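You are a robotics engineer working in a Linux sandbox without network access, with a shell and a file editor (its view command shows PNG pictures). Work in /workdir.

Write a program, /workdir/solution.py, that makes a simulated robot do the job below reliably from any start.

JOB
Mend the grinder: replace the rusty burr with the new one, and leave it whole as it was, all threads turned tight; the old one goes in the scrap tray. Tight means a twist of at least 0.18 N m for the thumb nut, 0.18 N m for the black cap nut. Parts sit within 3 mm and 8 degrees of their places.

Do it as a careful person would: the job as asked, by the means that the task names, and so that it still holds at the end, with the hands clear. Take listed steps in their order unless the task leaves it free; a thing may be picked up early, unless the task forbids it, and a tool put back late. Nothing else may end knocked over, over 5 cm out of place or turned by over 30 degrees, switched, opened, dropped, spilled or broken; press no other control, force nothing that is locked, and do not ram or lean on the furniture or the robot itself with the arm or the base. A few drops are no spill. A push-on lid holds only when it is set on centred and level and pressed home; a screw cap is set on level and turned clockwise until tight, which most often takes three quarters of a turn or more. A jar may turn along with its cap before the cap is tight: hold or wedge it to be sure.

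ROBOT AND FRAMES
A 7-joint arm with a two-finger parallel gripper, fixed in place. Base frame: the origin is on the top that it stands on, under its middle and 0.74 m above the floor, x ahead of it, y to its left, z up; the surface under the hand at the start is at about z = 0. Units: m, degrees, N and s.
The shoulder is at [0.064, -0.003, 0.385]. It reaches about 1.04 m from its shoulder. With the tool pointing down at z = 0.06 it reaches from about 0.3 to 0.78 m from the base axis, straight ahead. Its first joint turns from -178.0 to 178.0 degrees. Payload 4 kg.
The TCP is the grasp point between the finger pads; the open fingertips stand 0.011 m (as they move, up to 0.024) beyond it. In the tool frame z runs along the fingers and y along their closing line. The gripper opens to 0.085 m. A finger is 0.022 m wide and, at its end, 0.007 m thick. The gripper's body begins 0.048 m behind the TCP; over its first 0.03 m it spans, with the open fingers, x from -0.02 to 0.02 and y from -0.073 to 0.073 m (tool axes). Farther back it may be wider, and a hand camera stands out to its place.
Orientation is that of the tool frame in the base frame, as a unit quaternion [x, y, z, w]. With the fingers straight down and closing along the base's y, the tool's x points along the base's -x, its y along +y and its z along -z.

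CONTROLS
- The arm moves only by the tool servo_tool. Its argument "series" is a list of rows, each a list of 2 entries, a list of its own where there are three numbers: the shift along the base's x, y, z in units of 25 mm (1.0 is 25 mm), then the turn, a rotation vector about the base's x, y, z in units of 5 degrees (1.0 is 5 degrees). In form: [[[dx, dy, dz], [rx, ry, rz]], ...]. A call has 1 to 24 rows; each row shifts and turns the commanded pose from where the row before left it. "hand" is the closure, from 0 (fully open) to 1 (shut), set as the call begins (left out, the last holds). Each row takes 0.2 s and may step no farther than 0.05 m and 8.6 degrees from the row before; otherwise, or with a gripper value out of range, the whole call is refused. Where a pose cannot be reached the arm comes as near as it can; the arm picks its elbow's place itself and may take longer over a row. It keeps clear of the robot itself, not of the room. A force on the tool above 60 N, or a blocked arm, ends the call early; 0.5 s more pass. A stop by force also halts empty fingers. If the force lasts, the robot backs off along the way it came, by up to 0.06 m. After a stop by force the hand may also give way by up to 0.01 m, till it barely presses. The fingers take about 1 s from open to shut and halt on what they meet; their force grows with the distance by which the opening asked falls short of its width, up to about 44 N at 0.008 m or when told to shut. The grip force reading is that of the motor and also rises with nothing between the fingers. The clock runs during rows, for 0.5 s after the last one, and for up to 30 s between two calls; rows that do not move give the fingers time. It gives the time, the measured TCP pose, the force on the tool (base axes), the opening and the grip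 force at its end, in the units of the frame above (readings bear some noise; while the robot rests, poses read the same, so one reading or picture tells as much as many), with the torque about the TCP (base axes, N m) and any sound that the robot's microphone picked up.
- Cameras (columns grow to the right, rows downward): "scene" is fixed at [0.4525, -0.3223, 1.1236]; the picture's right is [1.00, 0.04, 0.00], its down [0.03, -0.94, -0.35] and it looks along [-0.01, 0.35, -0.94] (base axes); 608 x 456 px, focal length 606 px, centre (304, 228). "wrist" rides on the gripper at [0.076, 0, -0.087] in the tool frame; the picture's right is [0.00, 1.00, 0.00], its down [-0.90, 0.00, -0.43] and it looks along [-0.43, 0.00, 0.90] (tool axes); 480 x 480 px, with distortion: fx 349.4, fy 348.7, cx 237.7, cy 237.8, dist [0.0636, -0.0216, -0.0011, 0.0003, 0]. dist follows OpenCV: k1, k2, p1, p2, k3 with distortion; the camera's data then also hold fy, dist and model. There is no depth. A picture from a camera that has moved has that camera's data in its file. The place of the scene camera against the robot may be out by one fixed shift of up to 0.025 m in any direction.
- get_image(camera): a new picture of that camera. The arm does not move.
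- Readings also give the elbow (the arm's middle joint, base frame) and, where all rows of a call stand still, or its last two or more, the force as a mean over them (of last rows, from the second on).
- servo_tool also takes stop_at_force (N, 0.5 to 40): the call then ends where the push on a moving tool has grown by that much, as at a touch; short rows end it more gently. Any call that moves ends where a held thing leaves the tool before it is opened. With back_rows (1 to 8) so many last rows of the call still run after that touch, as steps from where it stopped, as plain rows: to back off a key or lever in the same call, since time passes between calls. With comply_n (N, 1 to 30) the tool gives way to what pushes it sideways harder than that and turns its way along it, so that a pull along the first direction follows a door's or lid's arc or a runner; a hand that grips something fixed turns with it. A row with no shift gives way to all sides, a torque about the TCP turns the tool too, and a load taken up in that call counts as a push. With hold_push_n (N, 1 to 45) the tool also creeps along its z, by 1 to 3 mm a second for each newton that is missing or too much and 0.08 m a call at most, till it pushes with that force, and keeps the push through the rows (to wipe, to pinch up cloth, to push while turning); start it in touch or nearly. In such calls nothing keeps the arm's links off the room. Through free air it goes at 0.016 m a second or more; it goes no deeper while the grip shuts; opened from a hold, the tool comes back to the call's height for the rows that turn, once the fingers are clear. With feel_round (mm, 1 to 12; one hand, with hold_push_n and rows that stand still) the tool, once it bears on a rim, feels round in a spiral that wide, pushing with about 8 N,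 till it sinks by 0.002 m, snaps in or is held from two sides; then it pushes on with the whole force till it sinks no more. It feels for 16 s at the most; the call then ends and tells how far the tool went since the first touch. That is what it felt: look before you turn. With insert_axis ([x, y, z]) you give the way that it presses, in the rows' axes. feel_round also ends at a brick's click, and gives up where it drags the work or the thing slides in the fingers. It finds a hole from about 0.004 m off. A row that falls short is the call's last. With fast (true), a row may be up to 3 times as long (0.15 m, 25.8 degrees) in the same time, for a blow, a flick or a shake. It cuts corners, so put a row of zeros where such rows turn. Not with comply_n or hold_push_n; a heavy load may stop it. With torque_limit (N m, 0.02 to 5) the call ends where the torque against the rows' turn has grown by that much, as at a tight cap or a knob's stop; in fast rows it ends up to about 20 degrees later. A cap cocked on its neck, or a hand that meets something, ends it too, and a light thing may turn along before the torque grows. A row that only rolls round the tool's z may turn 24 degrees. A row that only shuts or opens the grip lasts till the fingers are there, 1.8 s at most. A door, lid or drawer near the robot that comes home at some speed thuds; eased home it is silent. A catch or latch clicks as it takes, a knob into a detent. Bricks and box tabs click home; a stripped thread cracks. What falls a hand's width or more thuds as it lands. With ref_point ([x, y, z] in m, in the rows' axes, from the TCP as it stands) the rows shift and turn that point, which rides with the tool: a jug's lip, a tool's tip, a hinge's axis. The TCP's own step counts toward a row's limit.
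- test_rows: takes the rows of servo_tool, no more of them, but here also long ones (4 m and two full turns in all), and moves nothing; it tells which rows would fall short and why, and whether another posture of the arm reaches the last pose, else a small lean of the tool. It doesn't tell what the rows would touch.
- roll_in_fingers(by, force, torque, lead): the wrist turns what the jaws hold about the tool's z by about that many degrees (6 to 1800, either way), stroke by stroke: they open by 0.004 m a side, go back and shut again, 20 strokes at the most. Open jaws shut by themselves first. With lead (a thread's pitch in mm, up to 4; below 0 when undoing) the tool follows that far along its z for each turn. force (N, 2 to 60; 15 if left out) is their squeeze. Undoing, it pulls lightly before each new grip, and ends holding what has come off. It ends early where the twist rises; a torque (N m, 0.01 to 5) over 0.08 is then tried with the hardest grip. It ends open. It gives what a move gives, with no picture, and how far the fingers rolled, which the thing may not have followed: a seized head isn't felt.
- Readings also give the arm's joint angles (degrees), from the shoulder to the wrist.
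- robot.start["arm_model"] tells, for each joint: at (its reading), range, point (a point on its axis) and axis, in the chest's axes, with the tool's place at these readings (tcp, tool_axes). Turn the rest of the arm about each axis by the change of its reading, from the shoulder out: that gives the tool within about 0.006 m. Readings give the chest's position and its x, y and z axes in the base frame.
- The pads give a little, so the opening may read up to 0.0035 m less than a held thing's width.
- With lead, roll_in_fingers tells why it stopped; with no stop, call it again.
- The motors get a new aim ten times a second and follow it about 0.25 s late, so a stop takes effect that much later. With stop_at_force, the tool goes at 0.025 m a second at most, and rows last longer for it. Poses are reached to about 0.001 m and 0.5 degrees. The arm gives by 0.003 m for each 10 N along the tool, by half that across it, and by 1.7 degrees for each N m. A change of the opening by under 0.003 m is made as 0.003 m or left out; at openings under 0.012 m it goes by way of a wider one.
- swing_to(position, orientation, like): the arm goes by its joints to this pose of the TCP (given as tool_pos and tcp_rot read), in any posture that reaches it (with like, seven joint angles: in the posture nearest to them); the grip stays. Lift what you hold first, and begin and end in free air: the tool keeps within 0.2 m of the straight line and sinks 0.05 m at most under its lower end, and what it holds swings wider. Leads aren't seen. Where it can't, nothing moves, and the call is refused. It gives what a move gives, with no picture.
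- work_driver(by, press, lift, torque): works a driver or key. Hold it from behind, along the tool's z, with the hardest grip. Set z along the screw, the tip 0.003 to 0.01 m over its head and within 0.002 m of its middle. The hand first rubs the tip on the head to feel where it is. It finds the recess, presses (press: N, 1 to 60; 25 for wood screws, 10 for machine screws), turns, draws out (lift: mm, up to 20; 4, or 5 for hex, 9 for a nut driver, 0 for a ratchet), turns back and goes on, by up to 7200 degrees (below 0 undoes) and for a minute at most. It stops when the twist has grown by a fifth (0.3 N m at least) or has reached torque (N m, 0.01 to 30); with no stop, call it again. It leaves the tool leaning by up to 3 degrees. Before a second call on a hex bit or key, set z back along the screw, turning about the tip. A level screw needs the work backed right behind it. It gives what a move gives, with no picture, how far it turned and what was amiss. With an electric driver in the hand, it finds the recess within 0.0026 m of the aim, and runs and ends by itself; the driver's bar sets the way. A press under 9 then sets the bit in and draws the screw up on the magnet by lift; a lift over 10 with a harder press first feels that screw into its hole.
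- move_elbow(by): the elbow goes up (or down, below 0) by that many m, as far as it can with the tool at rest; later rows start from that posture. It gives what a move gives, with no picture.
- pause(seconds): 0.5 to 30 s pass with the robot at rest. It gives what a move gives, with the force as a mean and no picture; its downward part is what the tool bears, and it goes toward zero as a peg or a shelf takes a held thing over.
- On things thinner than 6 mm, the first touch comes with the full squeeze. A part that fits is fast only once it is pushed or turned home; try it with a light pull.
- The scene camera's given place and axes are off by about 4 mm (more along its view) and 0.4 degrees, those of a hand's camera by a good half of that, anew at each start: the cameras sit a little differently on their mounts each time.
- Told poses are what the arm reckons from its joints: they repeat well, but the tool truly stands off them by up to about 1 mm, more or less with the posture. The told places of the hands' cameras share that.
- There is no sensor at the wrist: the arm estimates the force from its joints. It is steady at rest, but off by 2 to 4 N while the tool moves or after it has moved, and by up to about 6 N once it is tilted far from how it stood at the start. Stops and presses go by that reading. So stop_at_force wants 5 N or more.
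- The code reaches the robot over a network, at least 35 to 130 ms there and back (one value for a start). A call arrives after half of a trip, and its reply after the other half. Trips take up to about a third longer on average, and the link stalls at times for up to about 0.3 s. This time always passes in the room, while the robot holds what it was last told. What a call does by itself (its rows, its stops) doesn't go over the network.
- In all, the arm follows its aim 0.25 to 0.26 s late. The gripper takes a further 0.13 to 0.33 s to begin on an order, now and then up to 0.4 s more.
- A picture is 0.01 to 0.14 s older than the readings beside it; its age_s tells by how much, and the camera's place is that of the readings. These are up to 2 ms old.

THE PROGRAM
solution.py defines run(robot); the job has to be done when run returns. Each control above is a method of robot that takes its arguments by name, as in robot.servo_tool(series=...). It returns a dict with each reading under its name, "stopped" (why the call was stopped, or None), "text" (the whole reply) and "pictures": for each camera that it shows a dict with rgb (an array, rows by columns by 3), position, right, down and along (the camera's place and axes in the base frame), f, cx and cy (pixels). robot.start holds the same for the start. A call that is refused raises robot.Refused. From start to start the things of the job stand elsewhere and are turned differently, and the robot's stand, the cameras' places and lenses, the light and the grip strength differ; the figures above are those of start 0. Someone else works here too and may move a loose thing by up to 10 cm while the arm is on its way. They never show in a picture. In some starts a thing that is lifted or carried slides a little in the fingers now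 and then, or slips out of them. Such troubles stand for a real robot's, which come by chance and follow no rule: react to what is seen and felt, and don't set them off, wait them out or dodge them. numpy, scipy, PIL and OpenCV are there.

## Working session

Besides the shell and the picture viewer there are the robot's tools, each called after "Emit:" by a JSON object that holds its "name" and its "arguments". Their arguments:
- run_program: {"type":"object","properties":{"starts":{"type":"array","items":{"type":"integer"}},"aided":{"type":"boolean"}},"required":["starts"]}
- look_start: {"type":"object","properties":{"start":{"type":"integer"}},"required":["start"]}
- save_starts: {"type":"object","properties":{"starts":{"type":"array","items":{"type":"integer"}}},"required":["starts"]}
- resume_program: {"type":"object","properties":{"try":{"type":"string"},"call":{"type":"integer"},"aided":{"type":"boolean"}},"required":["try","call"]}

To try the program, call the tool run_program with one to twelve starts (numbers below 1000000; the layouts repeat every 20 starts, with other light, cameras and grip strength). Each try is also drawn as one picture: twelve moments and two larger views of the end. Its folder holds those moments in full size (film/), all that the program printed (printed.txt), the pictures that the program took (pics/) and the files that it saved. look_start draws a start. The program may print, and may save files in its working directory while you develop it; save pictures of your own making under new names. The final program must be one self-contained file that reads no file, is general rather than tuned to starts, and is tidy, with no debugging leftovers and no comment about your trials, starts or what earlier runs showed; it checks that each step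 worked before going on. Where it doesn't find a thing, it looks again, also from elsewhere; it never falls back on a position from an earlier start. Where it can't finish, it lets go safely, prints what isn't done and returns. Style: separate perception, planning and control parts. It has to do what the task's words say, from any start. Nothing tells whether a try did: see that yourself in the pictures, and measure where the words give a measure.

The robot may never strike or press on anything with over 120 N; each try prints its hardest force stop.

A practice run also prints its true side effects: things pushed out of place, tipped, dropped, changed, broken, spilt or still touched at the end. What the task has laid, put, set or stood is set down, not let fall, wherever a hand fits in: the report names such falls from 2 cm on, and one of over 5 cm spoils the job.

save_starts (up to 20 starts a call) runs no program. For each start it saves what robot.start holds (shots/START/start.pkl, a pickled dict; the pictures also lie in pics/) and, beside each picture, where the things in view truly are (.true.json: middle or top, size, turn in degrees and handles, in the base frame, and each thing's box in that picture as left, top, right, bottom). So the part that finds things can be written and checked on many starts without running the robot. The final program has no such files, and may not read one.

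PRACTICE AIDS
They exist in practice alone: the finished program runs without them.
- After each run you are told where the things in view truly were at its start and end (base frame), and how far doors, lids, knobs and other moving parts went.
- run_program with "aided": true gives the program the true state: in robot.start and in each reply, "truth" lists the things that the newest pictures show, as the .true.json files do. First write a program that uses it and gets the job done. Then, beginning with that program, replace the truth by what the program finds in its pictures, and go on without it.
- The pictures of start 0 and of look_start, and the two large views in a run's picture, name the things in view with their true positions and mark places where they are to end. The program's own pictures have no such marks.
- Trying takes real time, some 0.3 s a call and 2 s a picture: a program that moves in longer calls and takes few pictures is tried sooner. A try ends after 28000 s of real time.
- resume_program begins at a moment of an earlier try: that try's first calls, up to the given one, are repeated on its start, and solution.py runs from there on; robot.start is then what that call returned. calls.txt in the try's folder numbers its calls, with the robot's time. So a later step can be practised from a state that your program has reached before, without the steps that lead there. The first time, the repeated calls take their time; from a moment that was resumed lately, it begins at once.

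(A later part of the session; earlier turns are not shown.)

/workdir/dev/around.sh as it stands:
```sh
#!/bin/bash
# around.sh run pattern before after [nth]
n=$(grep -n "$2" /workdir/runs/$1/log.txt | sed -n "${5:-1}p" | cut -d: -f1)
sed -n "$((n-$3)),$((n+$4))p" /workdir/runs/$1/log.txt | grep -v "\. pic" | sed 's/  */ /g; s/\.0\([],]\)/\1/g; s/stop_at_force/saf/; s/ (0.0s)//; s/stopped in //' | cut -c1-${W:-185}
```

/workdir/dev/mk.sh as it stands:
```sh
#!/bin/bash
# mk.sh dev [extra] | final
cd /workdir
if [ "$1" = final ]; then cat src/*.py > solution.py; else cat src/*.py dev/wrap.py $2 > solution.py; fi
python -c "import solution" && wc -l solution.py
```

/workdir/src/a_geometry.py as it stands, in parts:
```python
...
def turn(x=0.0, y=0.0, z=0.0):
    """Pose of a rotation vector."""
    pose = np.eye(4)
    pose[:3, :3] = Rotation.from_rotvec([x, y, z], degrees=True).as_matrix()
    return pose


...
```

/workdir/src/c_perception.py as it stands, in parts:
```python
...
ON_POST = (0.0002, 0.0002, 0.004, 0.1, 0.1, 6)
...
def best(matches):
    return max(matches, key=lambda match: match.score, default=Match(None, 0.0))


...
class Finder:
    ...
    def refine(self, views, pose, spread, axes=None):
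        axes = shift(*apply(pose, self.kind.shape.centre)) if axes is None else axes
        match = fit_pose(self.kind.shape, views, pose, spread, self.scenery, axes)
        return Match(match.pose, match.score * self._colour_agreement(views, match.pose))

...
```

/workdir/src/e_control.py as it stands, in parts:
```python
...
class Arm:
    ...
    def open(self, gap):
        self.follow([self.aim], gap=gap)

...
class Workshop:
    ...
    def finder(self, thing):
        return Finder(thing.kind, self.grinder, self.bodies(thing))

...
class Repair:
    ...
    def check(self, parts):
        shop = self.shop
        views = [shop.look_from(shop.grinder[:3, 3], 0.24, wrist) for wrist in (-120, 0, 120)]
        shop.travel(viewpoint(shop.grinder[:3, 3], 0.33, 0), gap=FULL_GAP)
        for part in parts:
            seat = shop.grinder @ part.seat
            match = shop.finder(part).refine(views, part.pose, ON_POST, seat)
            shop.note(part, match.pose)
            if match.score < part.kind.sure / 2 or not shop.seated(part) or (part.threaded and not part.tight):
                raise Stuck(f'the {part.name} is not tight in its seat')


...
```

```bash
cd /workdir; python - <<'EOF'
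p='src/e_control.py'; s=open(p).read()
s=s.replace("""            seat = shop.grinder @ part.seat
            match = shop.finder(part).refine(views, part.pose, ON_POST, seat)
""","""            seat, finder = shop.grinder @ part.seat, shop.finder(part)
            match = best(finder.refine(views, seat @ turn(z=yaw), ON_POST, seat) for yaw in (-4, 0, 4))
""")
open(p,'w').write(s)
EOF
dev/mk.sh dev; cat dev/rl.py; for s in 103 107; do python dev/rl.py 016_start$s; tail -22 /tmp/rl/log.txt | grep -E 'crank|PRINT' | cut -c1-150; done; dev/around.sh 016_start100 'PRINT Trouble' 22 40
```

```text
1749 solution.py
# replay a run through the present code, with the log: rl.py run [until]
import sys,os,io,contextlib
exec(open('/workdir/dev/rp.py').read()); exec(open('/workdir/dev/wrap.py').read())
os.makedirs('/tmp/rl',exist_ok=True); os.chdir('/tmp/rl')
try: run(Replay(calls(sys.argv[1]),int(sys.argv[2]) if len(sys.argv)>2 else 10**6))
except Done: pass
Done: the burr is changed, the threads are tight and the old burr is in the tray.
 434 1124.0   ~ refine grinder crank 0.53 at [548.0,297.0,169.0] yaw 177 tilt 0.1 (0.1s)
 434 1124.0   ~ refine grinder crank 0.54 at [548.0,297.0,169.0] yaw 177 tilt 0.1 (0.1s)
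 434 1124.0   ~ refine grinder crank 0.19 at [552.0,296.0,167.0] yaw -177 tilt 0.0 (0.1s)
 434 1124.0 PRINT Done: the burr is changed, the threads are tight and the old burr is in the tray.
Done: the burr is changed, the threads are tight and the old burr is in the tray.
 435 1078.2   ~ refine grinder crank 0.54 at [497.0,246.0,169.0] yaw 176 tilt 0.1 (0.1s)
 435 1078.2   ~ refine grinder crank 0.40 at [498.0,245.0,169.0] yaw 177 tilt 0.0 (0.1s)
 435 1078.2   ~ refine grinder crank 0.16 at [502.0,245.0,166.0] yaw -177 tilt 0.0 (0.1s)
 435 1078.2 PRINT Done: the burr is changed, the threads are tight and the old burr is in the tray.
 253 590.0 . servo 24 d[0,0,-47.3] r[0,0,0] {'saf': 6} -> p[451.5,160.8,146] h-0 F[0.5,0.2,-2.1] Tz0.05 g26.0 J-14,17,34,-38 
 254 591.7 . servo 8 d[0,0,-13.8] r[0,0,0] {'saf': 6} -> p[451.6,160.7,141.2] h-0 F[-0.3,0.5,0.9] Tz0.14 g26.0 J-14,17,33,-38 STOP row 5: the force on the tool changed by as much as was
 254 591.7 LET_GO
 255 592.8 . servo 1 d[0,0,0] r[0,0,0] {'hand': 0.6} -> p[451.7,160.7,141.3] h-0 F[0.2,0.7,1.5] Tz0.08 g33.6 J-14,17,33,-38 
 256 594.6 . servo 6 d[-0.2,0.1,50] r[0,0,0] -> p[450.8,161.1,191.1] h-0 F[-0.1,-0.2,0.6] Tz-0.11 g33.6 J-16,14,41,-36 
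 257 594.6 ~ follow grinder hopper 0.59 at [451,160,98] yaw 90 tilt 0.2
 257 594.6 FIT right thumb nut
 257 594.6 PICK right thumb nut
 259 596.1 . servo 3 d[0,0,22.6] r[0,0,0] -> p[451,161.4,214.2] h-0 F[0.4,0.1,0.1] Tz0.02 g33.6 J-17,13,44,-35 
 260 599.2 . servo 11 d[169.3,4.4,-129.8] r[0,0,8] {'hand': 0.55} -> p[620.4,165.2,83.7] h8 F[0,-1,1.9] Tz0.04 g38.4 J-15,17,48,-20 
 261 599.2 ~ track thumb nut 0.69 at [620,165,11] yaw -8 tilt 0.0
 263 600.5 . servo 2 d[-0.3,-0.2,-9.5] r[-0,-0,-0] -> p[620.5,165.5,74.6] h7 F[0.1,0.2,1.8] Tz0.04 g38.4 J-14,18,48,-21 
 264 602.9 . servo 3 d[0,0,-40] r[0,0,0] {'saf': 8} -> p[620.5,164.9,34.7] h7 F[1.3,0.1,0.5] Tz0.08 g38.4 J-15,20,44,-23 
 265 602.9 ~ track thumb nut 0.72 at [621,165,11] yaw -10 tilt 0.0
 266 604.4 . servo 1 d[0,0,0] r[0,0,0] {'hand': 1.0} -> p[620.3,165,34.5] h7 F[1.2,0.4,0.6] Tz0.06 g26.0 J-15,20,44,-23 
 266 604.4 = held [-0.2,0,34.6] crook 0.4 regrasps 0 next 0
 266 604.4 LINE_UP right thumb nut
 268 606.9 . servo 3 d[0,0,40] r[0,0,0] {'saf': 20} -> p[620.4,164.6,74.8] h7 F[1.1,0.2,-0.2] Tz-0.13 g26.0 J-16,19,48,-22 
 269 609.0 . servo 21 d[-85.8,-4.8,61.5] r[0,0,150] -> p[586.7,163.7,117.1] h67 F[1.2,-0.8,0.3] Tz0.08 g0.0 J-30,33,50,26 STOP row 9: the held thing left the tool; the commanded pose is
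 269 609.0 PRINT Trouble while trying to fit the right thumb nut: it slipped out of the fingers.
 269 609.0 RECOVER
 270 610.6 . servo 1 d[0,0,0] r[0,0,0] {'hand': 0.47} -> p[586.3,164,117] h68 F[0.7,-1,-0.3] Tz0.07 g45.2 J-30,33,51,26 
 271 613.1 . pause 0 d[0,0,0] r[0,0,0] {'seconds': 2} -> p[586.3,164,117.1] h68 F[0.8,-1,-0.3] Tz0.08 g45.2 J-30,33,51,26 
 271 613.1 FIT right thumb nut
 271 613.1 FIND right thumb nut
 272 614.1 . servo 2 d[0,0,5.7] r[0,0,0] -> p[586.2,164,123] h68 F[0.5,-0.3,0.1] Tz0.09 g45.2 J-30,33,51,26 
 273 616.1 . servo 7 d[0,0,127.3] r[0,0,0] -> p[587,164,251.3] h67 F[-0.5,-0.6,0.3] Tz0.0 g45.2 J-35,26,66,32 
 274 616.1 ~ candidates thumb nut 0.51 [595,164,-0] (0.1s)
 274 616.1 _INSPECT right thumb nut
 275 618.6 . servo 8 d[7.5,0,-128.4] r[-0,0,4] -> p[593.6,163.9,121.7] h72 F[-0.4,-0.5,1] Tz0.04 g45.2 J-32,34,53,30 
 277 622.5 . servo 16 d[0.6,0.2,-5.2] r[0,-0,-110] -> p[594.4,164,117.2] h-38 F[0.2,-0.5,0.8] Tz0.11 g45.2 J-3,4,46,-58 
 278 622.5 ~ identify thumb nut 0.65 at [596,164,11] yaw 1 tilt 0.0 (0.6s)
 278 622.5 PICK right thumb nut
 280 625.6 . servo 7 d[0.8,0.1,-33] r[-0,0,39] {'hand': 0.55} -> p[595.6,163.8,84.2] h1 F[0,0.8,2.3] Tz0.02 g38.4 J-13,16,44,-28 
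 281 625.6 ~ track thumb nut 0.73 at [596,164,11] yaw 2 tilt 0.0
 283 626.9 . servo 2 d[-0.6,0.5,-10.2] r[0,-0,1] -> p[594.5,163.9,74] h2 F[0,1.1,1.6] Tz0.08 g38.4 J-14,16,43,-27 
 284 629.3 . servo 3 d[0,0,-40] r[0,0,0] {'saf': 8} -> p[595,164.3,34.1] h2 F[0.3,0,2.2] Tz0.24 g38.4 J-12,17,39,-27 
 285 629.3 ~ track thumb nut 0.72 at [596,164,11] yaw 0 tilt 0.0
 286 630.8 . servo 1 d[0,0,0] r[0,0,0] {'hand': 1.0} -> p[594.9,164.3,34.1] h2 F[0.3,0,2.3] Tz0.25 g25.3 J-12,17,39,-27 
 286 630.8 = held [0.4,0,33.8] crook 0.3 regrasps 0 next 0
 286 630.8 LINE_UP right thumb nut
 288 633.2 . servo 3 d[0,0,40] r[0,0,0] {'saf': 20} -> p[595,164.8,74.5] h2 F[0.6,-0.8,0] Tz0.01 g25.3 J-13,16,43,-26 
 289 638.2 . servo 22 d[-59.3,-3.9,61.5] r[0,0,160] -> p[535,160,135.1] h162 F[0.8,-0.3,1] Tz-0.08 g25.3 J-52,53,57,102 
 289 638.2 CHECK_HOLD
 290 638.2 ~ follow thumb nut 0.50 at [535,159,112] yaw 160 tilt 0.3
 290 638.2 = held [0.4,0,33.8] crook 0.3 slid 0.0
 291 639.5 . servo 3 d[0.9,0.4,-9.6] r[0,0,0] {'saf': 8} -> p[535.5,161.1,125.6] h162 F[0,0,1.2] Tz0.01 g25.3 J-51,54,56,102 
 293 640.6 . servo 2 d[-0.1,-0.6,-0.3] r[-0,-0,-0] {'saf': 8} -> p[536.1,159.8,125.8] h162 F[0,-0.1,1] Tz-0.01 g25.3 J-51,54,56,102 
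 295 641.7 . servo 2 d[-0.9,0.2,-0.4] r[-0,-0,-0] {'saf': 8} -> p[534.8,160.1,125.5] h162 F[0.2,-0.2,0.7] Tz-0.05 g25.3 J-51,54,56,101 
 296 641.7 SCREW_ON right thumb nut
 296 641.7 _START_THREAD
```

```bash
cd /workdir; dev/mk.sh dev dev/tip.py
```

```text
1785 solution.py
```

Emit:
{"name": "run_program", "arguments": {"starts": [1,5,8,10,13,16], "aided": true}}

```text
start 1: the program ran to its end; ended at 1770 s after 786 calls; force stops 0; side effects: none; picture: runs/017_start1/film.png
truly, at the start (base frame, m): new burr middle [0.395, 0.423, 0.018], turned -112.0 degrees; grinder hopper middle [0.5, 0.29, 0.1], turned -180.0 degrees; black collar middle [0.5, 0.29, 0.137], turned 180.0 degrees; grinder crank middle [0.5, 0.246, 0.168], turned -90.0 degrees; thumb nut middle [0.585, 0.29, 0.087], turned -180.0 degrees; thumb nut middle [0.415, 0.29, 0.087], turned -180.0 degrees; black cap nut middle [0.5, 0.29, 0.167], turned -180.0 degrees; rusty burr middle [0.5, 0.29, 0.088], turned -180.0 degrees; bmill scrap top [0.233, 0.404, 0.004], turned -108.0 degrees; scrap tray middle [0.233, 0.404, 0.015], turned -108.0 degrees
truly, at the end (base frame, m): new burr middle [0.5, 0.29, 0.088], turned -90.0 degrees; grinder hopper middle [0.499, 0.291, 0.1], turned 0.0 degrees; black collar middle [0.501, 0.29, 0.137], turned 118.0 degrees; grinder crank middle [0.497, 0.246, 0.168], turned -94.0 degrees; thumb nut middle [0.585, 0.29, 0.087], turned -2.0 degrees; thumb nut middle [0.415, 0.29, 0.087], turned -59.0 degrees; black cap nut middle [0.5, 0.29, 0.167], turned 167.0 degrees; rusty burr middle [0.238, 0.404, 0.022], turned -141.0 degrees; bmill scrap top [0.237, 0.404, 0.004], turned -106.0 degrees; scrap tray middle [0.237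, 0.404, 0.015], turned -106.0 degrees; leaflet middle [0.764, 0.016, 0.133], turned 174.0 degrees
Trouble while trying to fit the hopper: tipped.
Trouble while trying to fit the hopper: it is not where it was expected.
Trouble while trying to fit the right thumb nut: tipped.
Trouble while trying to fit the collar: tipped.
Trouble while trying to fit the collar: the arm stopped on its way.
Trouble while trying to fit the crank: tipped.
Trouble while trying to fit the cap nut: tipped.
Trouble while trying to fit the cap nut: the hand was held back as it rose.
Done: the burr is changed, the threads are tight and the old burr is in the tray.

start 5: the program ran to its end; ended at 1138 s after 458 calls; force stops 0; side effects: none; picture: runs/017_start5/film.png
truly, at the start (base frame, m): new burr middle [0.232, -0.681, 0.018], turned 141.0 degrees; grinder hopper middle [0.11, -0.5, 0.1], turned -90.0 degrees; black collar middle [0.11, -0.5, 0.137], turned -90.0 degrees; grinder crank middle [0.154, -0.5, 0.168], turned 0.0 degrees; thumb nut middle [0.11, -0.415, 0.087], turned -90.0 degrees; thumb nut middle [0.11, -0.585, 0.087], turned -90.0 degrees; black cap nut middle [0.11, -0.5, 0.167], turned -90.0 degrees; rusty burr middle [0.11, -0.5, 0.088], turned -90.0 degrees; bmill scrap top [0.105, -0.718, 0.004], turned 151.0 degrees; leaflet middle [0.341, -0.244, 0.133], turned -88.0 degrees
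truly, at the end (base frame, m): new burr middle [0.11, -0.5, 0.088], turned 180.0 degrees; grinder hopper middle [0.11, -0.499, 0.1], turned -90.0 degrees; black collar middle [0.11, -0.499, 0.137], turned 139.0 degrees; grinder crank middle [0.154, -0.502, 0.168], turned -3.0 degrees; thumb nut middle [0.11, -0.415, 0.087], turned -52.0 degrees; thumb nut middle [0.11, -0.585, 0.087], turned 74.0 degrees; black cap nut middle [0.11, -0.5, 0.167], turned 84.0 degrees; rusty burr middle [0.105, -0.717, 0.022], turned -100.0 degrees; bmill scrap top [0.105, -0.718, 0.004], turned 151.0 degrees; scrap tray middle [0.105, -0.718, 0.015], turned 151.0 degrees; leaflet middle [0.341, -0.244, 0.133], turned -88.0 degrees
Done: the burr is changed, the threads are tight and the old burr is in the tray.

start 8: the program ran to its end; ended at 1077 s after 443 calls; force stops 1, the hardest at 72 N; side effects: none; picture: runs/017_start8/film.png
truly, at the start (base frame, m): new burr middle [0.441, 0.04, 0.018], turned 136.0 degrees; grinder hopper middle [0.559, -0.148, 0.1], turned 135.0 degrees; black collar middle [0.559, -0.148, 0.137], turned 135.0 degrees; grinder crank middle [0.528, -0.179, 0.168], turned -135.0 degrees; thumb nut middle [0.619, -0.208, 0.087], turned 135.0 degrees; thumb nut middle [0.499, -0.088, 0.087], turned 135.0 degrees; black cap nut middle [0.559, -0.148, 0.167], turned 135.0 degrees; rusty burr middle [0.559, -0.148, 0.088], turned 135.0 degrees; bmill scrap top [0.311, 0.099, 0.004], turned 135.0 degrees
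truly, at the end (base frame, m): new burr middle [0.559, -0.148, 0.088], turned 135.0 degrees; grinder hopper middle [0.56, -0.148, 0.1], turned -45.0 degrees; black collar middle [0.421, -0.034, 0.007], turned 139.0 degrees; grinder crank middle [0.618, 0.004, 0.024], turned 165.0 degrees; thumb nut middle [0.639, -0.321, 0.011], turned -156.0 degrees; thumb nut middle [0.499, -0.088, 0.087], turned 41.0 degrees; black cap nut middle [0.657, -0.07, 0.011], turned -112.0 degrees; rusty burr middle [0.309, 0.097, 0.022], turned 173.0 degrees; bmill scrap top [0.311, 0.099, 0.004], turned 135.0 degrees; leaflet middle [0.426, -0.403, 0.133], turned 134.0 degrees; scrap tray middle [0.311, 0.099, 0.015], turned 135.0 degrees
Trouble while trying to fit the new burr: it has slid in the fingers.
Trouble while trying to fit the hopper: tipped.
Trouble while trying to fit the hopper: it is not where it was expected.
Trouble while trying to fit the right thumb nut: it slipped out of the fingers.
Trouble while trying to fit the right thumb nut: it does not take the thread.
Trouble while trying to fit the right thumb nut: it does not take the thread.
Stopped: row 1 steps farther than a row can; nothing moved. Not done: fit the right thumb nut; fit the left thumb nut; fit the collar; fit the crank; fit the cap nut; check the grinder and draw the hand clear.

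start 10: the program ran to its end; ended at 1468 s after 610 calls; force stops 0; side effects: bmill crank on the floor; picture: runs/017_start10/film.png
truly, at the start (base frame, m): new burr middle [0.617, 0.0, 0.018], turned -57.0 degrees; grinder hopper middle [0.45, 0.16, 0.1], turned 0.0 degrees; black collar middle [0.45, 0.16, 0.137], turned 0.0 degrees; grinder crank middle [0.45, 0.204, 0.168], turned 90.0 degrees; thumb nut middle [0.365, 0.16, 0.087], turned 0.0 degrees; thumb nut middle [0.535, 0.16, 0.087], turned 0.0 degrees; black cap nut middle [0.45, 0.16, 0.167], turned 0.0 degrees; rusty burr middle [0.45, 0.16, 0.088], turned 0.0 degrees; bmill scrap top [0.8, 0.16, 0.004], turned 0.0 degrees
truly, at the end (base frame, m): new burr middle [0.45, 0.159, 0.088], turned 0.0 degrees; grinder hopper middle [0.45, 0.16, 0.1], turned 0.0 degrees; black collar middle [0.45, 0.16, 0.137], turned 0.0 degrees; thumb nut middle [0.365, 0.16, 0.087], turned 64.0 degrees; thumb nut middle [0.535, 0.16, 0.087], turned -178.0 degrees; black cap nut middle [0.496, 0.038, 0.011], turned 9.0 degrees; rusty burr middle [0.801, 0.16, 0.022], turned -20.0 degrees; bmill scrap top [0.8, 0.16, 0.004], turned 0.0 degrees; leaflet middle [0.236, 0.411, 0.133], turned 1.0 degrees
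Trouble while trying to take off the right thumb nut: it slipped out of the fingers.
Trouble while trying to fit the left thumb nut: tipped.
Trouble while trying to fit the collar: it slipped out of the fingers.
Trouble while trying to fit the crank: tipped.
Stopped: the crank was not found. Not done: fit the crank; fit the cap nut; check the grinder and draw the hand clear.

start 13: the program ran to its end; ended at 1655 s after 778 calls; force stops 0; side effects: none; picture: runs/017_start13/film.png
truly, at the start (base frame, m): new burr middle [0.494, 0.004, 0.018], turned 77.0 degrees; grinder hopper middle [0.34, -0.15, 0.1], turned 90.0 degrees; black collar middle [0.34, -0.15, 0.137], turned 90.0 degrees; grinder crank middle [0.296, -0.15, 0.168], turned 180.0 degrees; thumb nut middle [0.34, -0.235, 0.087], turned 90.0 degrees; thumb nut middle [0.34, -0.065, 0.087], turned 90.0 degrees; black cap nut middle [0.34, -0.15, 0.167], turned 90.0 degrees; rusty burr middle [0.34, -0.15, 0.088], turned 90.0 degrees; bmill scrap top [0.34, 0.2, 0.004], turned 90.0 degrees
truly, at the end (base frame, m): new burr middle [0.34, -0.151, 0.088], turned 90.0 degrees; grinder hopper middle [0.341, -0.151, 0.1], turned -90.0 degrees; black collar middle [0.34, -0.151, 0.137], turned 123.0 degrees; grinder crank middle [0.296, -0.148, 0.168], turned 177.0 degrees; thumb nut middle [0.34, -0.235, 0.087], turned -145.0 degrees; thumb nut middle [0.34, -0.065, 0.087], turned -73.0 degrees; black cap nut middle [0.34, -0.15, 0.167], turned 176.0 degrees; rusty burr middle [0.34, 0.2, 0.022], turned -85.0 degrees; bmill scrap top [0.34, 0.2, 0.004], turned 90.0 degrees; leaflet middle [0.128, -0.436, 0.133], turned 103.0 degrees
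Trouble while trying to put the rusty burr in the scrap tray: tipped.
Trouble while trying to fit the new burr: tipped.
Trouble while trying to fit the hopper: tipped.
Trouble while trying to fit the left thumb nut: tipped.
Trouble while trying to fit the left thumb nut: it has slid in the fingers.
Trouble while trying to fit the left thumb nut: it has slid in the fingers.
Trouble while trying to fit the collar: tipped.
Trouble while trying to fit the cap nut: tipped.
Trouble while trying to fit the cap nut: the arm stopped on its way.
Done: the burr is changed, the threads are tight and the old burr is in the tray.

start 16: the program ran to its end; ended at 1627 s after 759 calls; force stops 0; side effects: pressed on porch wall with the arm or base; picture: runs/017_start16/film.png
truly, at the start (base frame, m): new burr middle [0.354, 0.385, 0.018], turned 102.0 degrees; grinder hopper middle [0.55, 0.34, 0.1], turned -180.0 degrees; black collar middle [0.55, 0.34, 0.137], turned 180.0 degrees; grinder crank middle [0.55, 0.296, 0.168], turned -90.0 degrees; thumb nut middle [0.635, 0.34, 0.087], turned -180.0 degrees; thumb nut middle [0.465, 0.34, 0.087], turned -180.0 degrees; black cap nut middle [0.55, 0.34, 0.167], turned -180.0 degrees; rusty burr middle [0.55, 0.34, 0.088], turned -180.0 degrees; bmill scrap top [0.2, 0.34, 0.004], turned 180.0 degrees
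truly, at the end (base frame, m): new burr middle [0.55, 0.34, 0.088], turned 89.0 degrees; grinder hopper middle [0.55, 0.34, 0.1], turned 0.0 degrees; black collar middle [0.55, 0.341, 0.137], turned 59.0 degrees; grinder crank middle [0.548, 0.296, 0.168], turned -94.0 degrees; thumb nut middle [0.635, 0.34, 0.087], turned -137.0 degrees; thumb nut middle [0.465, 0.34, 0.087], turned -65.0 degrees; black cap nut middle [0.55, 0.34, 0.167], turned 61.0 degrees; rusty burr middle [0.212, 0.296, 0.022], turned 7.0 degrees; bmill scrap top [0.205, 0.321, 0.004], turned 180.0 degrees; leaflet middle [0.841, 0.142, 0.133], turned 179.0 degrees
Trouble while trying to put the rusty burr in the scrap tray: tipped.
Trouble while trying to fit the new burr: tipped.
Trouble while trying to fit the hopper: tipped.
Trouble while trying to fit the left thumb nut: it slipped out of the fingers.
Trouble while trying to fit the left thumb nut: it slipped out of the fingers.
Trouble while trying to fit the left thumb nut: it is not where it was expected.
Trouble while trying to fit the collar: it slipped out of the fingers.
Done: the burr is changed, the threads are tight and the old burr is in the tray.
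```

```bash
cd /workdir; grep -n "PRINT\|INJECTED" runs/017_start8/log.txt | cut -c1-150; cat dev/show.sh; dev/around.sh 017_start8 'slipped out' 14 120
```

```text
328: 235  565.2 PRINT Trouble while trying to fit the new burr: it has slid in the fingers.
377: 271  630.5   INJECTED TIP
383: 275  646.9 PRINT Trouble while trying to fit the hopper: tipped.
402: 286  665.0 PRINT Trouble while trying to fit the hopper: it is not where it was expected.
461: 327  736.7 PRINT Trouble while trying to fit the right thumb nut: it slipped out of the fingers.
526: 378  872.1 PRINT Trouble while trying to fit the right thumb nut: it does not take the thread.
567: 409  975.1 PRINT Trouble while trying to fit the right thumb nut: it does not take the thread.
609: 441 1066.1 PRINT Stopped: row 1 steps farther than a row can; nothing moved. Not done: fit the right thumb nut; fit the left thumb nut; fit the c
#!/bin/bash
# show.sh run from to
awk -v a=$2 -v b=$3 '$1>=a && $1<=b' /workdir/runs/$1/log.txt | grep -v "\. pic" | sed 's/  */ /g; s/\.0\([],]\)/\1/g; s/stop_at_force/saf/; s/ (0.0s)//; s/stopped in //' | sed "${F:-s/ F\[[^]]*\] Tz[^ ]*//}" | cut -d' ' -f2,4- | cut -c1-${W:-150}
 315 720.2 PICK right thumb nut
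 317 721.9 . servo 3 d[0,0,24.4] r[0,0,0] -> p[560,-147.6,214.6] h134 F[2.1,0.2,-2.3] Tz-0.11 g33.6 J-38,31,59,127 
 318 725.3 . servo 13 d[-45.9,186.9,-130.5] r[0,0,-5] {'hand': 0.55} -> p[514.2,39,83.7] h130 F[1.9,-1.1,0.8] Tz-0.01 g37.6 J-26,38,34,92 
 319 725.3 ~ track thumb nut 0.70 at [515,38,11] yaw 130 tilt 0.0 ERR [2.3,0.4,0] dyaw 0.0 truetilt 0
 321 729.7 . servo 17 d[0.1,-1,-9.4] r[0,0,-119] {'hand': 0.55} -> p[514.5,37.3,75.1] h10 F[1.7,-1.5,-3] Tz-0.01 g37.6 J2,-4,27,9 
 322 730.7 . servo 2 d[0,0,0] r[0,0,0] -> p[514.5,37.3,75.2] h10 F[1.7,-1.4,-3] Tz-0.01 g37.6 J2,-4,27,9 
 323 733.1 . servo 4 d[0,0,-40] r[0,0,0] {'saf': 8} -> p[514.3,37.3,35] h10 F[1.9,-0.9,-1.1] Tz0.03 g37.6 J2,-4,22,10 
 324 733.1 ~ track thumb nut 0.70 at [514,39,11] yaw 131 tilt 0.0 ERR [1.3,0.8,0] dyaw 0.0 truetilt 0
 325 734.8 . servo 1 d[0,0,0] r[0,0,0] {'hand': 1.0} -> p[514.2,37.4,35.1] h10 F[2.2,-0.5,-0.4] Tz0.03 g24.8 J2,-4,22,10 
 325 734.8 = held [-0.3,0,34.9] crook 0.2 regrasps 0 next 0
 327 736.7 . servo 15 d[0,0,265] r[0,0,0] -> p[513.8,36.8,151.4] h10 F[2.1,0.4,-3.1] Tz-0.14 g0.0 J2,-3,37,8 STOP row 7: the held thing left the tool; the commanded pose is 
 327 736.7 PRINT Trouble while trying to fit the right thumb nut: it slipped out of the fingers.
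 327 736.7 RECOVER
 328 738.3 . servo 1 d[0,0,0] r[0,0,0] {'hand': 0.47} -> p[513.6,36.8,151.4] h10 F[2.3,0.7,-2.1] Tz-0.06 g45.1 J2,-3,37,8 
 329 740.9 . pause 0 d[0,0,0] r[0,0,0] {'seconds': 2} -> p[513.6,36.8,151.4] h10 F[2.4,0.9,-2.1] Tz-0.06 g45.1 J2,-3,37,8 
 329 740.9 FIT right thumb nut
 329 740.9 FIND right thumb nut
 330 742.8 . servo 6 d[0,0,98.7] r[-0,0,0] -> p[513.5,37,250.4] h10 F[1.5,0.1,-1.1] Tz-0.03 g45.1 J3,-2,52,8 
 331 742.8 ~ candidates thumb nut 0.22 [525,-8,13]; 0.22 [509,3,13] (0.2s)
 331 742.8 _INSPECT right thumb nut
 332 745.4 . servo 8 d[5.9,-34.9,-133] r[-0,0,45] -> p[519.9,2.4,116.7] h55 F[2.7,0.5,-1.3] Tz0.07 g45.1 J-8,10,33,46 
 334 749.4 . servo 16 d[-0.7,-0.6,-13.9] r[-0,0,-110] -> p[519.4,1.8,103] h-55 F[0.5,0.4,-0.4] Tz-0.01 g45.1 J19,-25,34,-32 
 335 749.4 ~ identify thumb nut 0.44 at [523,-3,10] yaw 29 tilt 32.3 ERR [2.5,-3.6,-6.1] dyaw 0.0 truetilt 147 (3.3s)
 335 749.4 PICK right thumb nut
 337 756.0 . servo 10 d[-3.3,34,-31.3] r[-32,-4,6] {'hand': 0.55} -> p[516,36.4,71.8] h-53 F[1.7,-1.9,-2.3] Tz-0.15 g38.4 J44,-14,35,-62 
 338 756.0 ~ track thumb nut 0.42 at [522,-2,10] yaw 29 tilt 32.3 ERR [2.4,-3.1,-6.1] dyaw 0.0 truetilt 147
 340 757.4 . servo 2 d[0.5,-5.5,-8.4] r[0,0,-0] -> p[516.4,30.8,62.9] h-53 F[1.9,-0.3,-2.2] Tz-0.08 g38.4 J44,-14,34,-62 
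 341 759.9 . servo 4 d[3,-21.2,-33.8] r[0,0,0] {'saf': 8} -> p[519.9,9.9,30.4] h-53 F[2.6,0.2,-0.2] Tz-0.17 g38.4 J41,-16,29,-61 
 342 759.9 ~ track thumb nut 0.43 at [522,-2,10] yaw 29 tilt 32.3 ERR [2.3,-2.8,-6.1] dyaw 0.0 truetilt 147
 343 761.5 . servo 1 d[0,0,0] r[0,0,0] {'hand': 1.0} -> p[520.4,10,29.8] h-53 F[3.3,0.6,-2.1] Tz-0.14 g26.5 J41,-15,29,-60 
 343 761.5 = held [-0.4,0,34.7] crook 0.5 regrasps 0 next 0
 343 761.5 LINE_UP right thumb nut
 345 765.7 . servo 6 d[0,0,82.4] r[0,0,0] {'saf': 20} -> p[519.8,9.2,112] h-53 F[2.2,-1.1,-5] Tz-0.32 g26.5 J47,-13,36,-57 
 346 771.2 . servo 24 d[-13.6,-76.9,24.4] r[32,4,139] -> p[506.5,-68,136.1] h90 F[2,-0.6,-2.8] Tz-0.03 g26.5 J-18,21,36,80 
 347 773.4 . servo 8 d[-6,-20.6,0] r[0,0,40] -> p[500.4,-88.5,136.4] h130 F[1,1,-3] Tz-0.07 g26.5 J-28,31,39,114 
 347 773.4 CHECK_HOLD
 348 773.4 ~ follow thumb nut 0.42 at [501,-89,113] yaw -155 tilt 0.5 ERR [1.3,0.3,-6.1] dyaw 0.0 truetilt 179 (0.7s)
 348 773.4 = held [-0.4,-0,34.6] crook 0.5 slid 0.1
 349 775.5 . servo 3 d[-0.5,1.5,-9.7] r[0,-0,-0] {'saf': 8} -> p[499.4,-86.2,126.9] h130 F[2.8,-0.3,-2.8] Tz-0.07 g26.5 J-27,32,38,112 
 351 776.7 . servo 2 d[0.6,-0.7,-0.1] r[0,-0,0] {'saf': 8} -> p[500.7,-87.7,126.6] h130 F[2.5,1.1,-2.5] Tz-0.08 g26.5 J-27,32,38,113 
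 353 778.0 . servo 2 d[-0.9,0.3,0.1] r[0,-0,0] {'saf': 8} -> p[499.2,-87.3,126.6] h130 F[2.6,-0.8,-1.7] Tz-0.07 g26.5 J-28,32,38,113 
 354 778.0 SCREW_ON right thumb nut
 354 778.0 _START_THREAD
 355 782.3 . servo 17 d[0,0,-15.7] r[0,0,0] {'saf': 6} -> p[499.3,-87,110.7] h130 F[3.4,0,-1.5] Tz0.03 g26.5 J-26,33,35,112 
 356 783.3 . servo 2 d[0,0,-2] r[-0,-0,9] -> p[499.2,-87,108.4] h139 F[0.9,-1.1,-1.4] Tz-0.08 g26.5 J-28,36,36,119 
 357 788.0 . servo 14 d[0,0,0] r[0,2,-300] {'torque_limit': 0.3} -> p[498.7,-87.9,109.4] h-161 F[-2.5,-2.8,-0.5] Tz-0.06 g26.5 J64,-66,59,-93 
 358 789.2 . servo 3 d[0,0,3.5] r[0,0,0] -> p[498.6,-87.7,111.7] h-161 F[0.2,-3.1,-3.2] Tz-0.09 g26.5 J64,-66,59,-93 
 359 790.4 . servo 3 d[0,0,-1.5] r[0,0,0] {'saf': 6} -> p[498.8,-87.8,111.5] h-161 F[-2,-2.7,0.2] Tz-0.09 g26.5 J64,-66,59,-94 
 360 795.0 . servo 15 d[0,0,-2] r[-0,-2,300] -> p[499.2,-87.1,108.7] h139 F[0.2,-0.2,-2.5] Tz-0.09 g26.5 J-39,48,42,109 
 361 800.2 . servo 14 d[0,0,0] r[0,2,-300] {'torque_limit': 0.3} -> p[498.9,-87.5,109] h-161 F[-0.4,-2.5,-0.9] Tz-0.02 g26.5 J59,-62,54,-96 
 362 801.4 . servo 3 d[0,0,3.1] r[0,0,0] -> p[498.8,-87.6,111.5] h-161 F[0.5,-1.8,-1.6] Tz-0.04 g26.5 J59,-62,54,-96 
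 363 802.5 . servo 3 d[0,0,-1.1] r[0,0,0] {'saf': 6} -> p[498.8,-87.7,111.3] h-161 F[-0.3,-1.8,0.9] Tz-0.05 g26.5 J59,-62,54,-96 
 364 818.6 . servo 2 d[0,0,0] r[0,0,0] {'hold_push_n': 8, 'feel_round': 3} -> p[495.6,-89.7,103.4] h-161 F[3.5,0.4,-1.1] Tz-0.01 g24.8 J56,-65,51,-93 STOP row 2: it sank and bears again
 365 823.2 . servo 15 d[0,0,-2] r[-9,-5,300] -> p[497.1,-87.4,104.4] h139 F[0.4,2.9,4.6] Tz-0.14 g24.8 J-35,46,36,110 
 366 829.1 . servo 14 d[0,0,0] r[9,5,-300] {'torque_limit': 0.3} -> p[496.4,-89.9,103.5] h-161 F[0.6,1.2,3.5] Tz-0.06 g24.8 J54,-63,50,-93 
 367 830.4 . servo 3 d[0,0,5.1] r[0,0,0] -> p[496.2,-89.9,106.3] h-161 F[2,1.2,-2] Tz-0.09 g24.8 J54,-63,50,-94 
 368 832.2 . servo 6 d[0,0,4.4] r[0,0,0] {'saf': 6} -> p[495.9,-89.9,111.2] h-161 F[1.3,0.2,-2.3] Tz-0.06 g24.8 J55,-62,50,-94 
 369 839.8 . servo 2 d[0,0,0] r[0,0,0] {'hold_push_n': 8, 'feel_round': 3} -> p[496.9,-89.5,103.1] h-162 F[-0.2,2.2,-0.9] Tz0.0 g24.8 J54,-62,51,-96 STOP row 2: it sank and bears again,
 370 844.4 . servo 15 d[0,0,-2] r[-5,-6,300] -> p[497.8,-87.6,103.5] h139 F[-3.1,3,5.9] Tz-0.1 g24.8 J-46,56,44,103 
 371 848.9 . servo 14 d[0,0,0] r[5,6,-300] {'torque_limit': 0.3} -> p[496.7,-90,103] h-161 F[0.1,-1.5,4.8] Tz-0.04 g24.8 J49,-59,47,-98 
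 372 850.0 . servo 3 d[0,0,4.9] r[0,0,0] -> p[497.2,-89.5,105.9] h-161 F[1.4,-0.5,-3.5] Tz-0.13 g24.8 J50,-58,47,-98 
 373 851.9 . servo 6 d[0,0,4.9] r[0,0,0] {'saf': 6} -> p[496.8,-88.7,111] h-161 F[0.1,-1.4,-5.2] Tz-0.17 g24.8 J50,-58,48,-98 
 374 860.4 . servo 2 d[0,0,0] r[0,0,0] {'hold_push_n': 8, 'feel_round': 3} -> p[496.4,-89.8,102.8] h-162 F[0.1,-0.4,-2.6] Tz-0.07 g24.8 J49,-59,46,-97 STOP row 2: it sank and bears agai
 375 865.0 . servo 15 d[0,0,-2] r[-8,-7,300] -> p[497.1,-87.9,103.7] h138 F[2,1.1,3.2] Tz0.01 g24.8 J-51,61,46,99 
 376 869.3 . servo 14 d[0,0,0] r[8,7,-300] {'torque_limit': 0.3} -> p[496.4,-89.6,102.6] h-161 F[2.7,-1.8,3.4] Tz0.0 g24.8 J49,-59,46,-97 
 377 870.5 . servo 3 d[0,0,4.8] r[0,0,0] -> p[496.3,-89.6,105.3] h-161 F[3.2,-0.6,-3.3] Tz-0.02 g24.8 J49,-59,47,-97 
 378 872.1 . servo 3 d[0,0,20.9] r[0,0,0] {'saf': 20} -> p[495.8,-90.1,126.6] h-161 F[1.5,-1.7,-1.1] Tz-0.02 g24.8 J51,-56,49,-99 
 378 872.1 PRINT Trouble while trying to fit the right thumb nut: it does not take the thread.
 378 872.1 RECOVER
 378 872.1 FIT right thumb nut
 378 872.1 PICK right thumb nut
 378 872.1 = held [-0.4,-0,34.6] crook 0.5 regrasps 0 next 0
 378 872.1 LINE_UP right thumb nut
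 380 873.5 . servo 2 d[0,0,10.6] r[0,0,0] {'saf': 20} -> p[495.8,-90.3,137.5] h-161 F[1.8,-0.7,-2.5] Tz-0.08 g24.8 J52,-54,50,-100 
 381 878.9 . servo 24 d[2.3,1.5,1.1] r[-1,-1,181] -> p[498.3,-87,138.7] h20 F[1.8,-1.3,-2.3] Tz-0.1 g24.8 J7,-7,35,37 
 382 882.5 . servo 15 d[1.4,0.9,-1.4] r[1,0,110] -> p[499.9,-86,136.6] h130 F[0.8,0.6,-2.1] Tz-0.16 g24.8 J-23,25,38,119 
 382 882.5 CHECK_HOLD
 383 882.5 ~ follow thumb nut 0.46 at [501,-86,116] yaw -155 tilt 1.2 ERR [0.8,0.8,-5.3] dyaw 0.0 truetilt 179 (0.6s)
 383 882.5 = held [-1.1,-0.4,31.9] crook 1.6 slid 2.8
 384 884.6 . servo 4 d[-0.3,-0.7,-12.5] r[-0,-1,-0] {'saf': 8} -> p[499.8,-86.5,124.2] h130 F[1.8,-0.3,-2.6] Tz0.0 g24.8 J-22,26,36,118 
 385 884.6 SCREW_ON right thumb nut
 385 884.6 _START_THREAD
 386 888.6 . servo 18 d[0,0,-16.1] r[0,0,0] {'saf': 6} -> p[499.6,-86.8,113.7] h130 F[2.3,-1,-0.1] Tz0.05 g24.8 J-21,27,34,117 STOP row 16: the force on the tool changed by as much as w
 387 889.6 . servo 2 d[0,0,-2] r[0,-0,9] -> p[500,-86.7,113.7] h139 F[1.2,-1,2.8] Tz0.03 g24.8 J-23,30,35,123 
 388 894.2 . servo 14 d[0,0,0] r[-0,0,-300] {'torque_limit': 0.3} -> p[500,-86.7,113.2] h-161 F[2.4,-0.4,3] Tz-0.07 g24.8 J64,-66,59,-94 
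 389 895.4 . servo 3 d[0,0,4.5] r[0,0,0] -> p[500.1,-86.3,116.1] h-161 F[3.5,0.1,0] Tz-0.18 g24.8 J65,-65,60,-94 
 390 897.5 . servo 10 d[0,0,-8.1] r[0,0,0] {'saf': 6} -> p[499.6,-86.7,113.3] h-161 F[3.1,-0.1,0.3] Tz-0.14 g24.8 J64,-66,59,-94 STOP row 7: the force on the tool changed by as much as 
 391 902.2 . servo 15 d[0,0,-2] r[0,-0,300] -> p[498.6,-86.9,111.3] h139 F[0.1,-1.1,-0.7] Tz0.0 g24.8 J-46,54,46,104 
 392 906.6 . servo 14 d[0,0,0] r[-0,0,-300] {'torque_limit': 0.3} -> p[498,-88,111.5] h-162 F[-3.3,-5.9,-2.8] Tz0.04 g24.8 J54,-58,51,-100 
 393 907.8 . servo 3 d[0,0,3.2] r[0,0,0] -> p[499.5,-86.7,114.7] h-161 F[2.6,-1.4,-1.5] Tz-0.01 g24.8 J54,-58,51,-99 
 394 909.5 . servo 8 d[0,0,-6.4] r[0,0,0] {'saf': 6} -> p[499.5,-86.4,113.3] h-161 F[1.9,-1.4,-0.2] Tz0.05 g24.8 J54,-58,51,-99 STOP row 5: the force on the tool changed by as much as w
 395 916.4 . servo 2 d[0,0,0] r[0,0,0] {'hold_push_n': 8, 'feel_round': 3} -> p[496.6,-88.1,102.4] h-161 F[3.1,-0.1,1.6] Tz0.08 g24.8 J53,-60,49,-98 STOP row 2: it sank and bears again,
 396 921.0 . servo 15 d[0,0,-2] r[-2,0,300] -> p[497.5,-87,103] h139 F[0.4,1,4] Tz-0.05 g24.8 J-50,60,48,100 
 397 926.0 . servo 14 d[0,0,0] r[2,-0,-300] {'torque_limit': 0.3} -> p[496.7,-88.6,102.4] h-161 F[2.9,0.3,2.7] Tz-0.02 g24.8 J51,-59,48,-98 
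 398 927.2 . servo 3 d[0,0,5] r[0,0,0] -> p[496.7,-88.5,104.9] h-161 F[3.3,-0.6,-3.5] Tz-0.09 g24.8 J52,-59,48,-98 
 399 928.6 . servo 4 d[0,0,2.7] r[0,0,0] {'saf': 6} -> p[496.6,-88.6,107.9] h-161 F[1.8,0,-3] Tz-0.07 g24.8 J52,-58,48,-99 
 400 938.9 . servo 2 d[0,0,0] r[0,0,0] {'hold_push_n': 8, 'feel_round': 3} -> p[497.1,-89.5,102.2] h-161 F[1,-0.4,-0.4] Tz0.06 g24.8 J50,-58,48,-98 STOP row 2: it sank and bears again, 
 401 943.5 . servo 15 d[0,0,-2] r[0,-4,299] -> p[497.7,-88.1,102.9] h139 F[2.3,2,4.3] Tz-0.09 g24.8 J-52,61,49,99 
 402 949.8 . servo 14 d[0,0,0] r[-0,4,-300] {'torque_limit': 0.3} -> p[497.2,-89.4,102.1] h-161 F[2.5,1.1,5.4] Tz-0.01 g24.8 J50,-58,48,-99 
 403 951.0 . servo 3 d[0,0,4.9] r[0,0,0] -> p[497.2,-89.4,104.6] h-161 F[2.2,0.5,-1.1] Tz-0.04 g24.8 J50,-57,49,-99 
 404 952.5 . servo 5 d[0,0,3] r[0,0,0] {'saf': 6} -> p[497,-89.4,108.1] h-161 F[0.8,0.2,-1.1] Tz-0.02 g24.8 J51,-57,49,-99 
 405 962.8 . servo 2 d[0,0,0] r[0,0,0] {'hold_push_n': 8, 'feel_round': 3} -> p[497.2,-89.3,102.1] h-161 F[2.3,0.4,0.1] Tz-0.1 g24.8 J50,-57,49,-100 STOP row 2: it sank and bears again,
 406 967.4 . servo 15 d[0,0,-2] r[4,-4,300] -> p[498.4,-88,102.5] h139 F[-0.4,2.5,5.9] Tz-0.04 g24.8 J-53,61,50,99 
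 407 972.4 . servo 14 d[0,0,0] r[-4,4,-300] {'torque_limit': 0.3} -> p[497.8,-89.5,102.1] h-161 F[4.1,0.3,3.4] Tz-0.05 g24.8 J52,-58,50,-99 
 408 973.5 . servo 3 d[0,0,5] r[0,0,0] -> p[497.7,-89.4,104.9] h-161 F[2.9,0,-3] Tz-0.08 g24.8 J52,-58,50,-99 
 409 975.1 . servo 2 d[0,0,19.1] r[0,0,0] {'saf': 20} -> p[497.3,-89.9,124.4] h-161 F[2,-1.8,-3.7] Tz-0.1 g24.8 J54,-55,52,-101 
 409 975.1 PRINT Trouble while trying to fit the right thumb nut: it does not take the thread.
 409 975.1 RECOVER
 409 975.1 FIT right thumb nut
 409 975.1 PICK right thumb nut
 409 975.1 = held [-1.1,-0.4,31.9] crook 1.6 regrasps 0 next 0
 409 975.1 LINE_UP right thumb nut
 411 976.7 . servo 2 d[0,0,14.5] r[0,0,0] {'saf': 20} -> p[498.2,-89.5,138.5] h-161 F[0.8,-1,-2.3] Tz-0.12 g24.8 J55,-54,53,-102 
 412 982.1 . servo 24 d[1.8,1.3,-1] r[-0,-0,181] -> p[500.3,-87.5,139] h20 F[1.7,-0.5,-2.6] Tz-0.08 g24.8 J8,-10,33,40 
 413 985.7 . servo 15 d[1.1,0.8,-3.6] r[0,0,110] -> p[501.2,-86.5,134.6] h130 F[1.1,-1.4,-4.2] Tz0.02 g24.8 J-22,23,39,121 
 413 985.7 CHECK_HOLD
 414 985.7 ~ follow thumb nut 0.42 at [502,-87,114] yaw -156 tilt 0.0 ERR [0.8,1.3,-5.2] dyaw 0.0 truetilt 179 (0.6s)
 414 985.7 = held [-1.1,-0.4,32] crook 1.6 slid 0.2
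 415 987.9 . servo 4 d[-1.5,0.2,-10.6] r[-1,-1,0] {'saf': 8} -> p[500,-86.1,123.8] h130 F[3.3,-1.5,-1.9] Tz0.03 g24.8 J-21,25,35,119 
```

```bash
cd /workdir; cat dev/lib.py; cat dev/t16.py; W=190 F='s/zzz//' dev/show.sh 017_start8 428 445
```

```text
import glob,pickle,time,sys,json
for _f in sorted(glob.glob('/workdir/src/*.py')): exec(compile(open(_f).read(),_f,'exec'))
np.set_printoptions(precision=2,suppress=True,linewidth=170)
def load(f): return pickle.load(open(f'/workdir/runs/{f}/rec.pkl','rb'))
RUNS=['009_start9','011_start29','011_start36','011_start22','011_start27','011_start31','011_start33','011_start35']+[f'008_start{s}' for s in (0,1,3,5,8,13,14)]
def gpose(rec):
    for r in rec:
        for t in r[2]:
            if t['name']=='grinder hopper': return shift(*t['centre'][:2])@turn(z=t['yaw'])
def draw(im,view,shape,pose,sc,org,col=(0,255,0)):
    pts,sp=shape.visible_edges(apply(inverse(pose),view.pose[:3,3]))
    for q in view.project(apply(pose,pts)):
        u=((q+0.5-org)*sc-0.5)
        if np.all(np.abs(u)<1e4): cv2.circle(im,(int(round(u[0])),int(round(u[1]))),1,col,-1)
def crop(rgb,centre,half,sc):
    org=np.round(np.array(centre)-half).astype(int)
    M=np.array([[sc,0,(0.5-org[0])*sc-0.5],[0,sc,(0.5-org[1])*sc-0.5]],float)
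    return cv2.warpAffine(np.ascontiguousarray(rgb[:,:,::-1]),M,(int(round(2*half*sc)),)*2,flags=cv2.INTER_CUBIC),org
def sheet(ims,cols,out):
    h=max(i.shape[0] for i in ims); w=max(i.shape[1] for i in ims); rows=(len(ims)+cols-1)//cols
    M=np.zeros((rows*h,cols*w,3),np.uint8)
    for k,i in enumerate(ims): M[k//cols*h:k//cols*h+i.shape[0],k%cols*w:k%cols*w+i.shape[1]]=i
    cv2.imwrite(out,M)
def label(im,t,y=14): cv2.putText(im,t,(3,y),0,0.42,(0,0,0),3); cv2.putText(im,t,(3,y),0,0.42,(0,255,255),1); return im
def painted(rgb,v):
    im=np.zeros_like(rgb)+40
    for c,col in dict(table=(150,150,150),steel=(255,255,255),rust=(0,90,160),red=(0,0,255),yellow=(0,255,255),blue=(255,0,0),black=(0,160,0)).items(): im[v.mask(c)]=col
    return im
exec(open('/workdir/dev/rp.py').read())
# candidates / identify on recorded pictures after a drop
def state(run,i,name):
    rec,shop=surveyed(run)
    T={}
    for k in range(i+1):
        r=rec[k][2]
        if isinstance(r,dict):
            for t in r.get('truth') or []: T[t['name']+(str(np.argmin([0])) )]=t
    return rec,shop
for run,lo,name in (('014_start14',237,'rusty burr'),('014_start16',214,'rusty burr'),('014_start12',214,'hopper'),('014_start18',210,'hopper')):
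    rec,shop=surveyed(run)
    thing=[p for p in shop.parts if p.name==name][0]
    for p in shop.parts[:5]+([shop.parts[5]] if name!='hopper' else []): p.pose=None
    thing.pose=None
    ids=[i for i in range(lo,lo+45) if i<len(rec) and rec[i][0]=='get_image' and rec[i][1]['camera']=='wrist'][:9]
    t=[t for i in ids for t in rec[i][2]['truth'] if name in t['name']][0]; print(run,t['centre'],t['yaw'],t['tilt'])
    for i in ids:
        v=view_at(shop,rec,i); t0=time.time(); C=shop.finder(thing).candidates(v)
        print('  ',i,round(v.tool[2,3],2),[(round(m.score,2),np.round(apply(m.pose,thing.kind.shape.centre)*1e3).astype(int).tolist(),round(tilt_of(m.pose))) for m in C[:3]],round(time.time()-t0,1))
428 . servo 3 d[0,0,3.5] r[0,0,0] -> p[499.1,-86,114.3] h-161 F[3.1,-0.9,-0.5] Tz-0.08 g24.8 J55,-60,51,-98 
429 . servo 8 d[0,0,-6.1] r[0,0,0] {'saf': 6} -> p[499.1,-86,113] h-161 F[1.7,-0.7,-1.2] Tz-0.06 g24.8 J55,-60,51,-98 STOP row 6: the force on the tool changed by as much as was aske 
430 . servo 2 d[0,0,0] r[0,0,0] {'hold_push_n': 8, 'feel_round': 3} -> p[496.8,-88.3,102.2] h-161 F[2.7,-1.3,1.5] Tz-0.07 g24.8 J53,-61,49,-97 STOP row 2: it sank and bears again, or is held
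431 . servo 15 d[0,0,-2] r[-4,1,300] -> p[498,-86.7,102.7] h139 F[1.3,0.8,2.9] Tz-0.03 g24.8 J-47,58,45,101 
432 . servo 14 d[0,0,0] r[4,-1,-300] {'torque_limit': 0.3} -> p[497,-88.4,102] h-161 F[2,0.7,3.7] Tz0.04 g24.8 J52,-60,48,-97 
433 . servo 3 d[0,0,4.8] r[0,0,0] -> p[496.9,-88.5,104.5] h-161 F[2.2,1.1,-2.3] Tz0.02 g24.8 J52,-60,48,-98 
434 . servo 5 d[0,0,3.3] r[0,0,0] {'saf': 6} -> p[496.7,-88.4,107.9] h-161 F[1.2,0.3,-2.2] Tz-0.04 g24.8 J53,-59,49,-98 
435 . servo 2 d[0,0,0] r[0,0,0] {'hold_push_n': 8, 'feel_round': 3} -> p[497.8,-89.2,101.8] h-160 F[1.8,1.5,6.3] Tz-0.01 g24.8 J51,-58,48,-98 
436 . servo 14 d[0,0,-2] r[-0,-1,299] -> p[497.7,-87.8,101.4] h138 F[1.7,2.8,9.1] Tz-0.04 g25.2 J-50,59,48,100 
437 . servo 14 d[0,0,0] r[0,1,-300] {'torque_limit': 0.3} -> p[497.7,-89.4,100.3] h-162 F[0.9,2,6.6] Tz-0.02 g24.8 J51,-59,49,-98 
438 . servo 3 d[0,0,3.5] r[0,0,0] -> p[497.5,-89.4,100.4] h-162 F[2.7,1.4,-1.9] Tz-0.04 g24.8 J51,-59,49,-98 
439 . servo 2 d[0,0,-3] r[0,0,0] -> p[497.6,-89.3,100.3] h-162 F[1.2,2.1,4.5] Tz-0.05 g24.8 J51,-59,49,-98 
440 . servo 16 d[2.4,1.7,0] r[-0,0,300] {'hand': 0.55} -> p[480,-128.1,99.6] h-104 F[-0.5,-0.6,2.3] Tz-0.11 g38.4 J21,-33,29,-57 STOP row 6: the force on the tool passed its limit at 72 N (t
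441 . servo_tool REFUSED row 1 steps farther than a row can; nothing moved
441 PRINT Stopped: row 1 steps farther than a row can; nothing moved. Not done: fit the right thumb nut; fit the left thumb nut; fit the collar; fit the crank; fit the cap nut; check the gri
442 . servo 1 d[0,0,0] r[0,0,0] {'hand': 0.47} -> p[477.6,-128.2,99.7] h-103 F[-3.2,-0.7,0.5] Tz-0.17 g44.1 J21,-32,29,-57 
443 . servo 13 d[0,0,230.3] r[0,0,0] {'saf': 20} -> p[480.2,-127.8,330] h-103 F[1.9,0.3,-1.2] Tz-0.09 g44.7 J35,-15,64,-72 
443 END cpu 35
```

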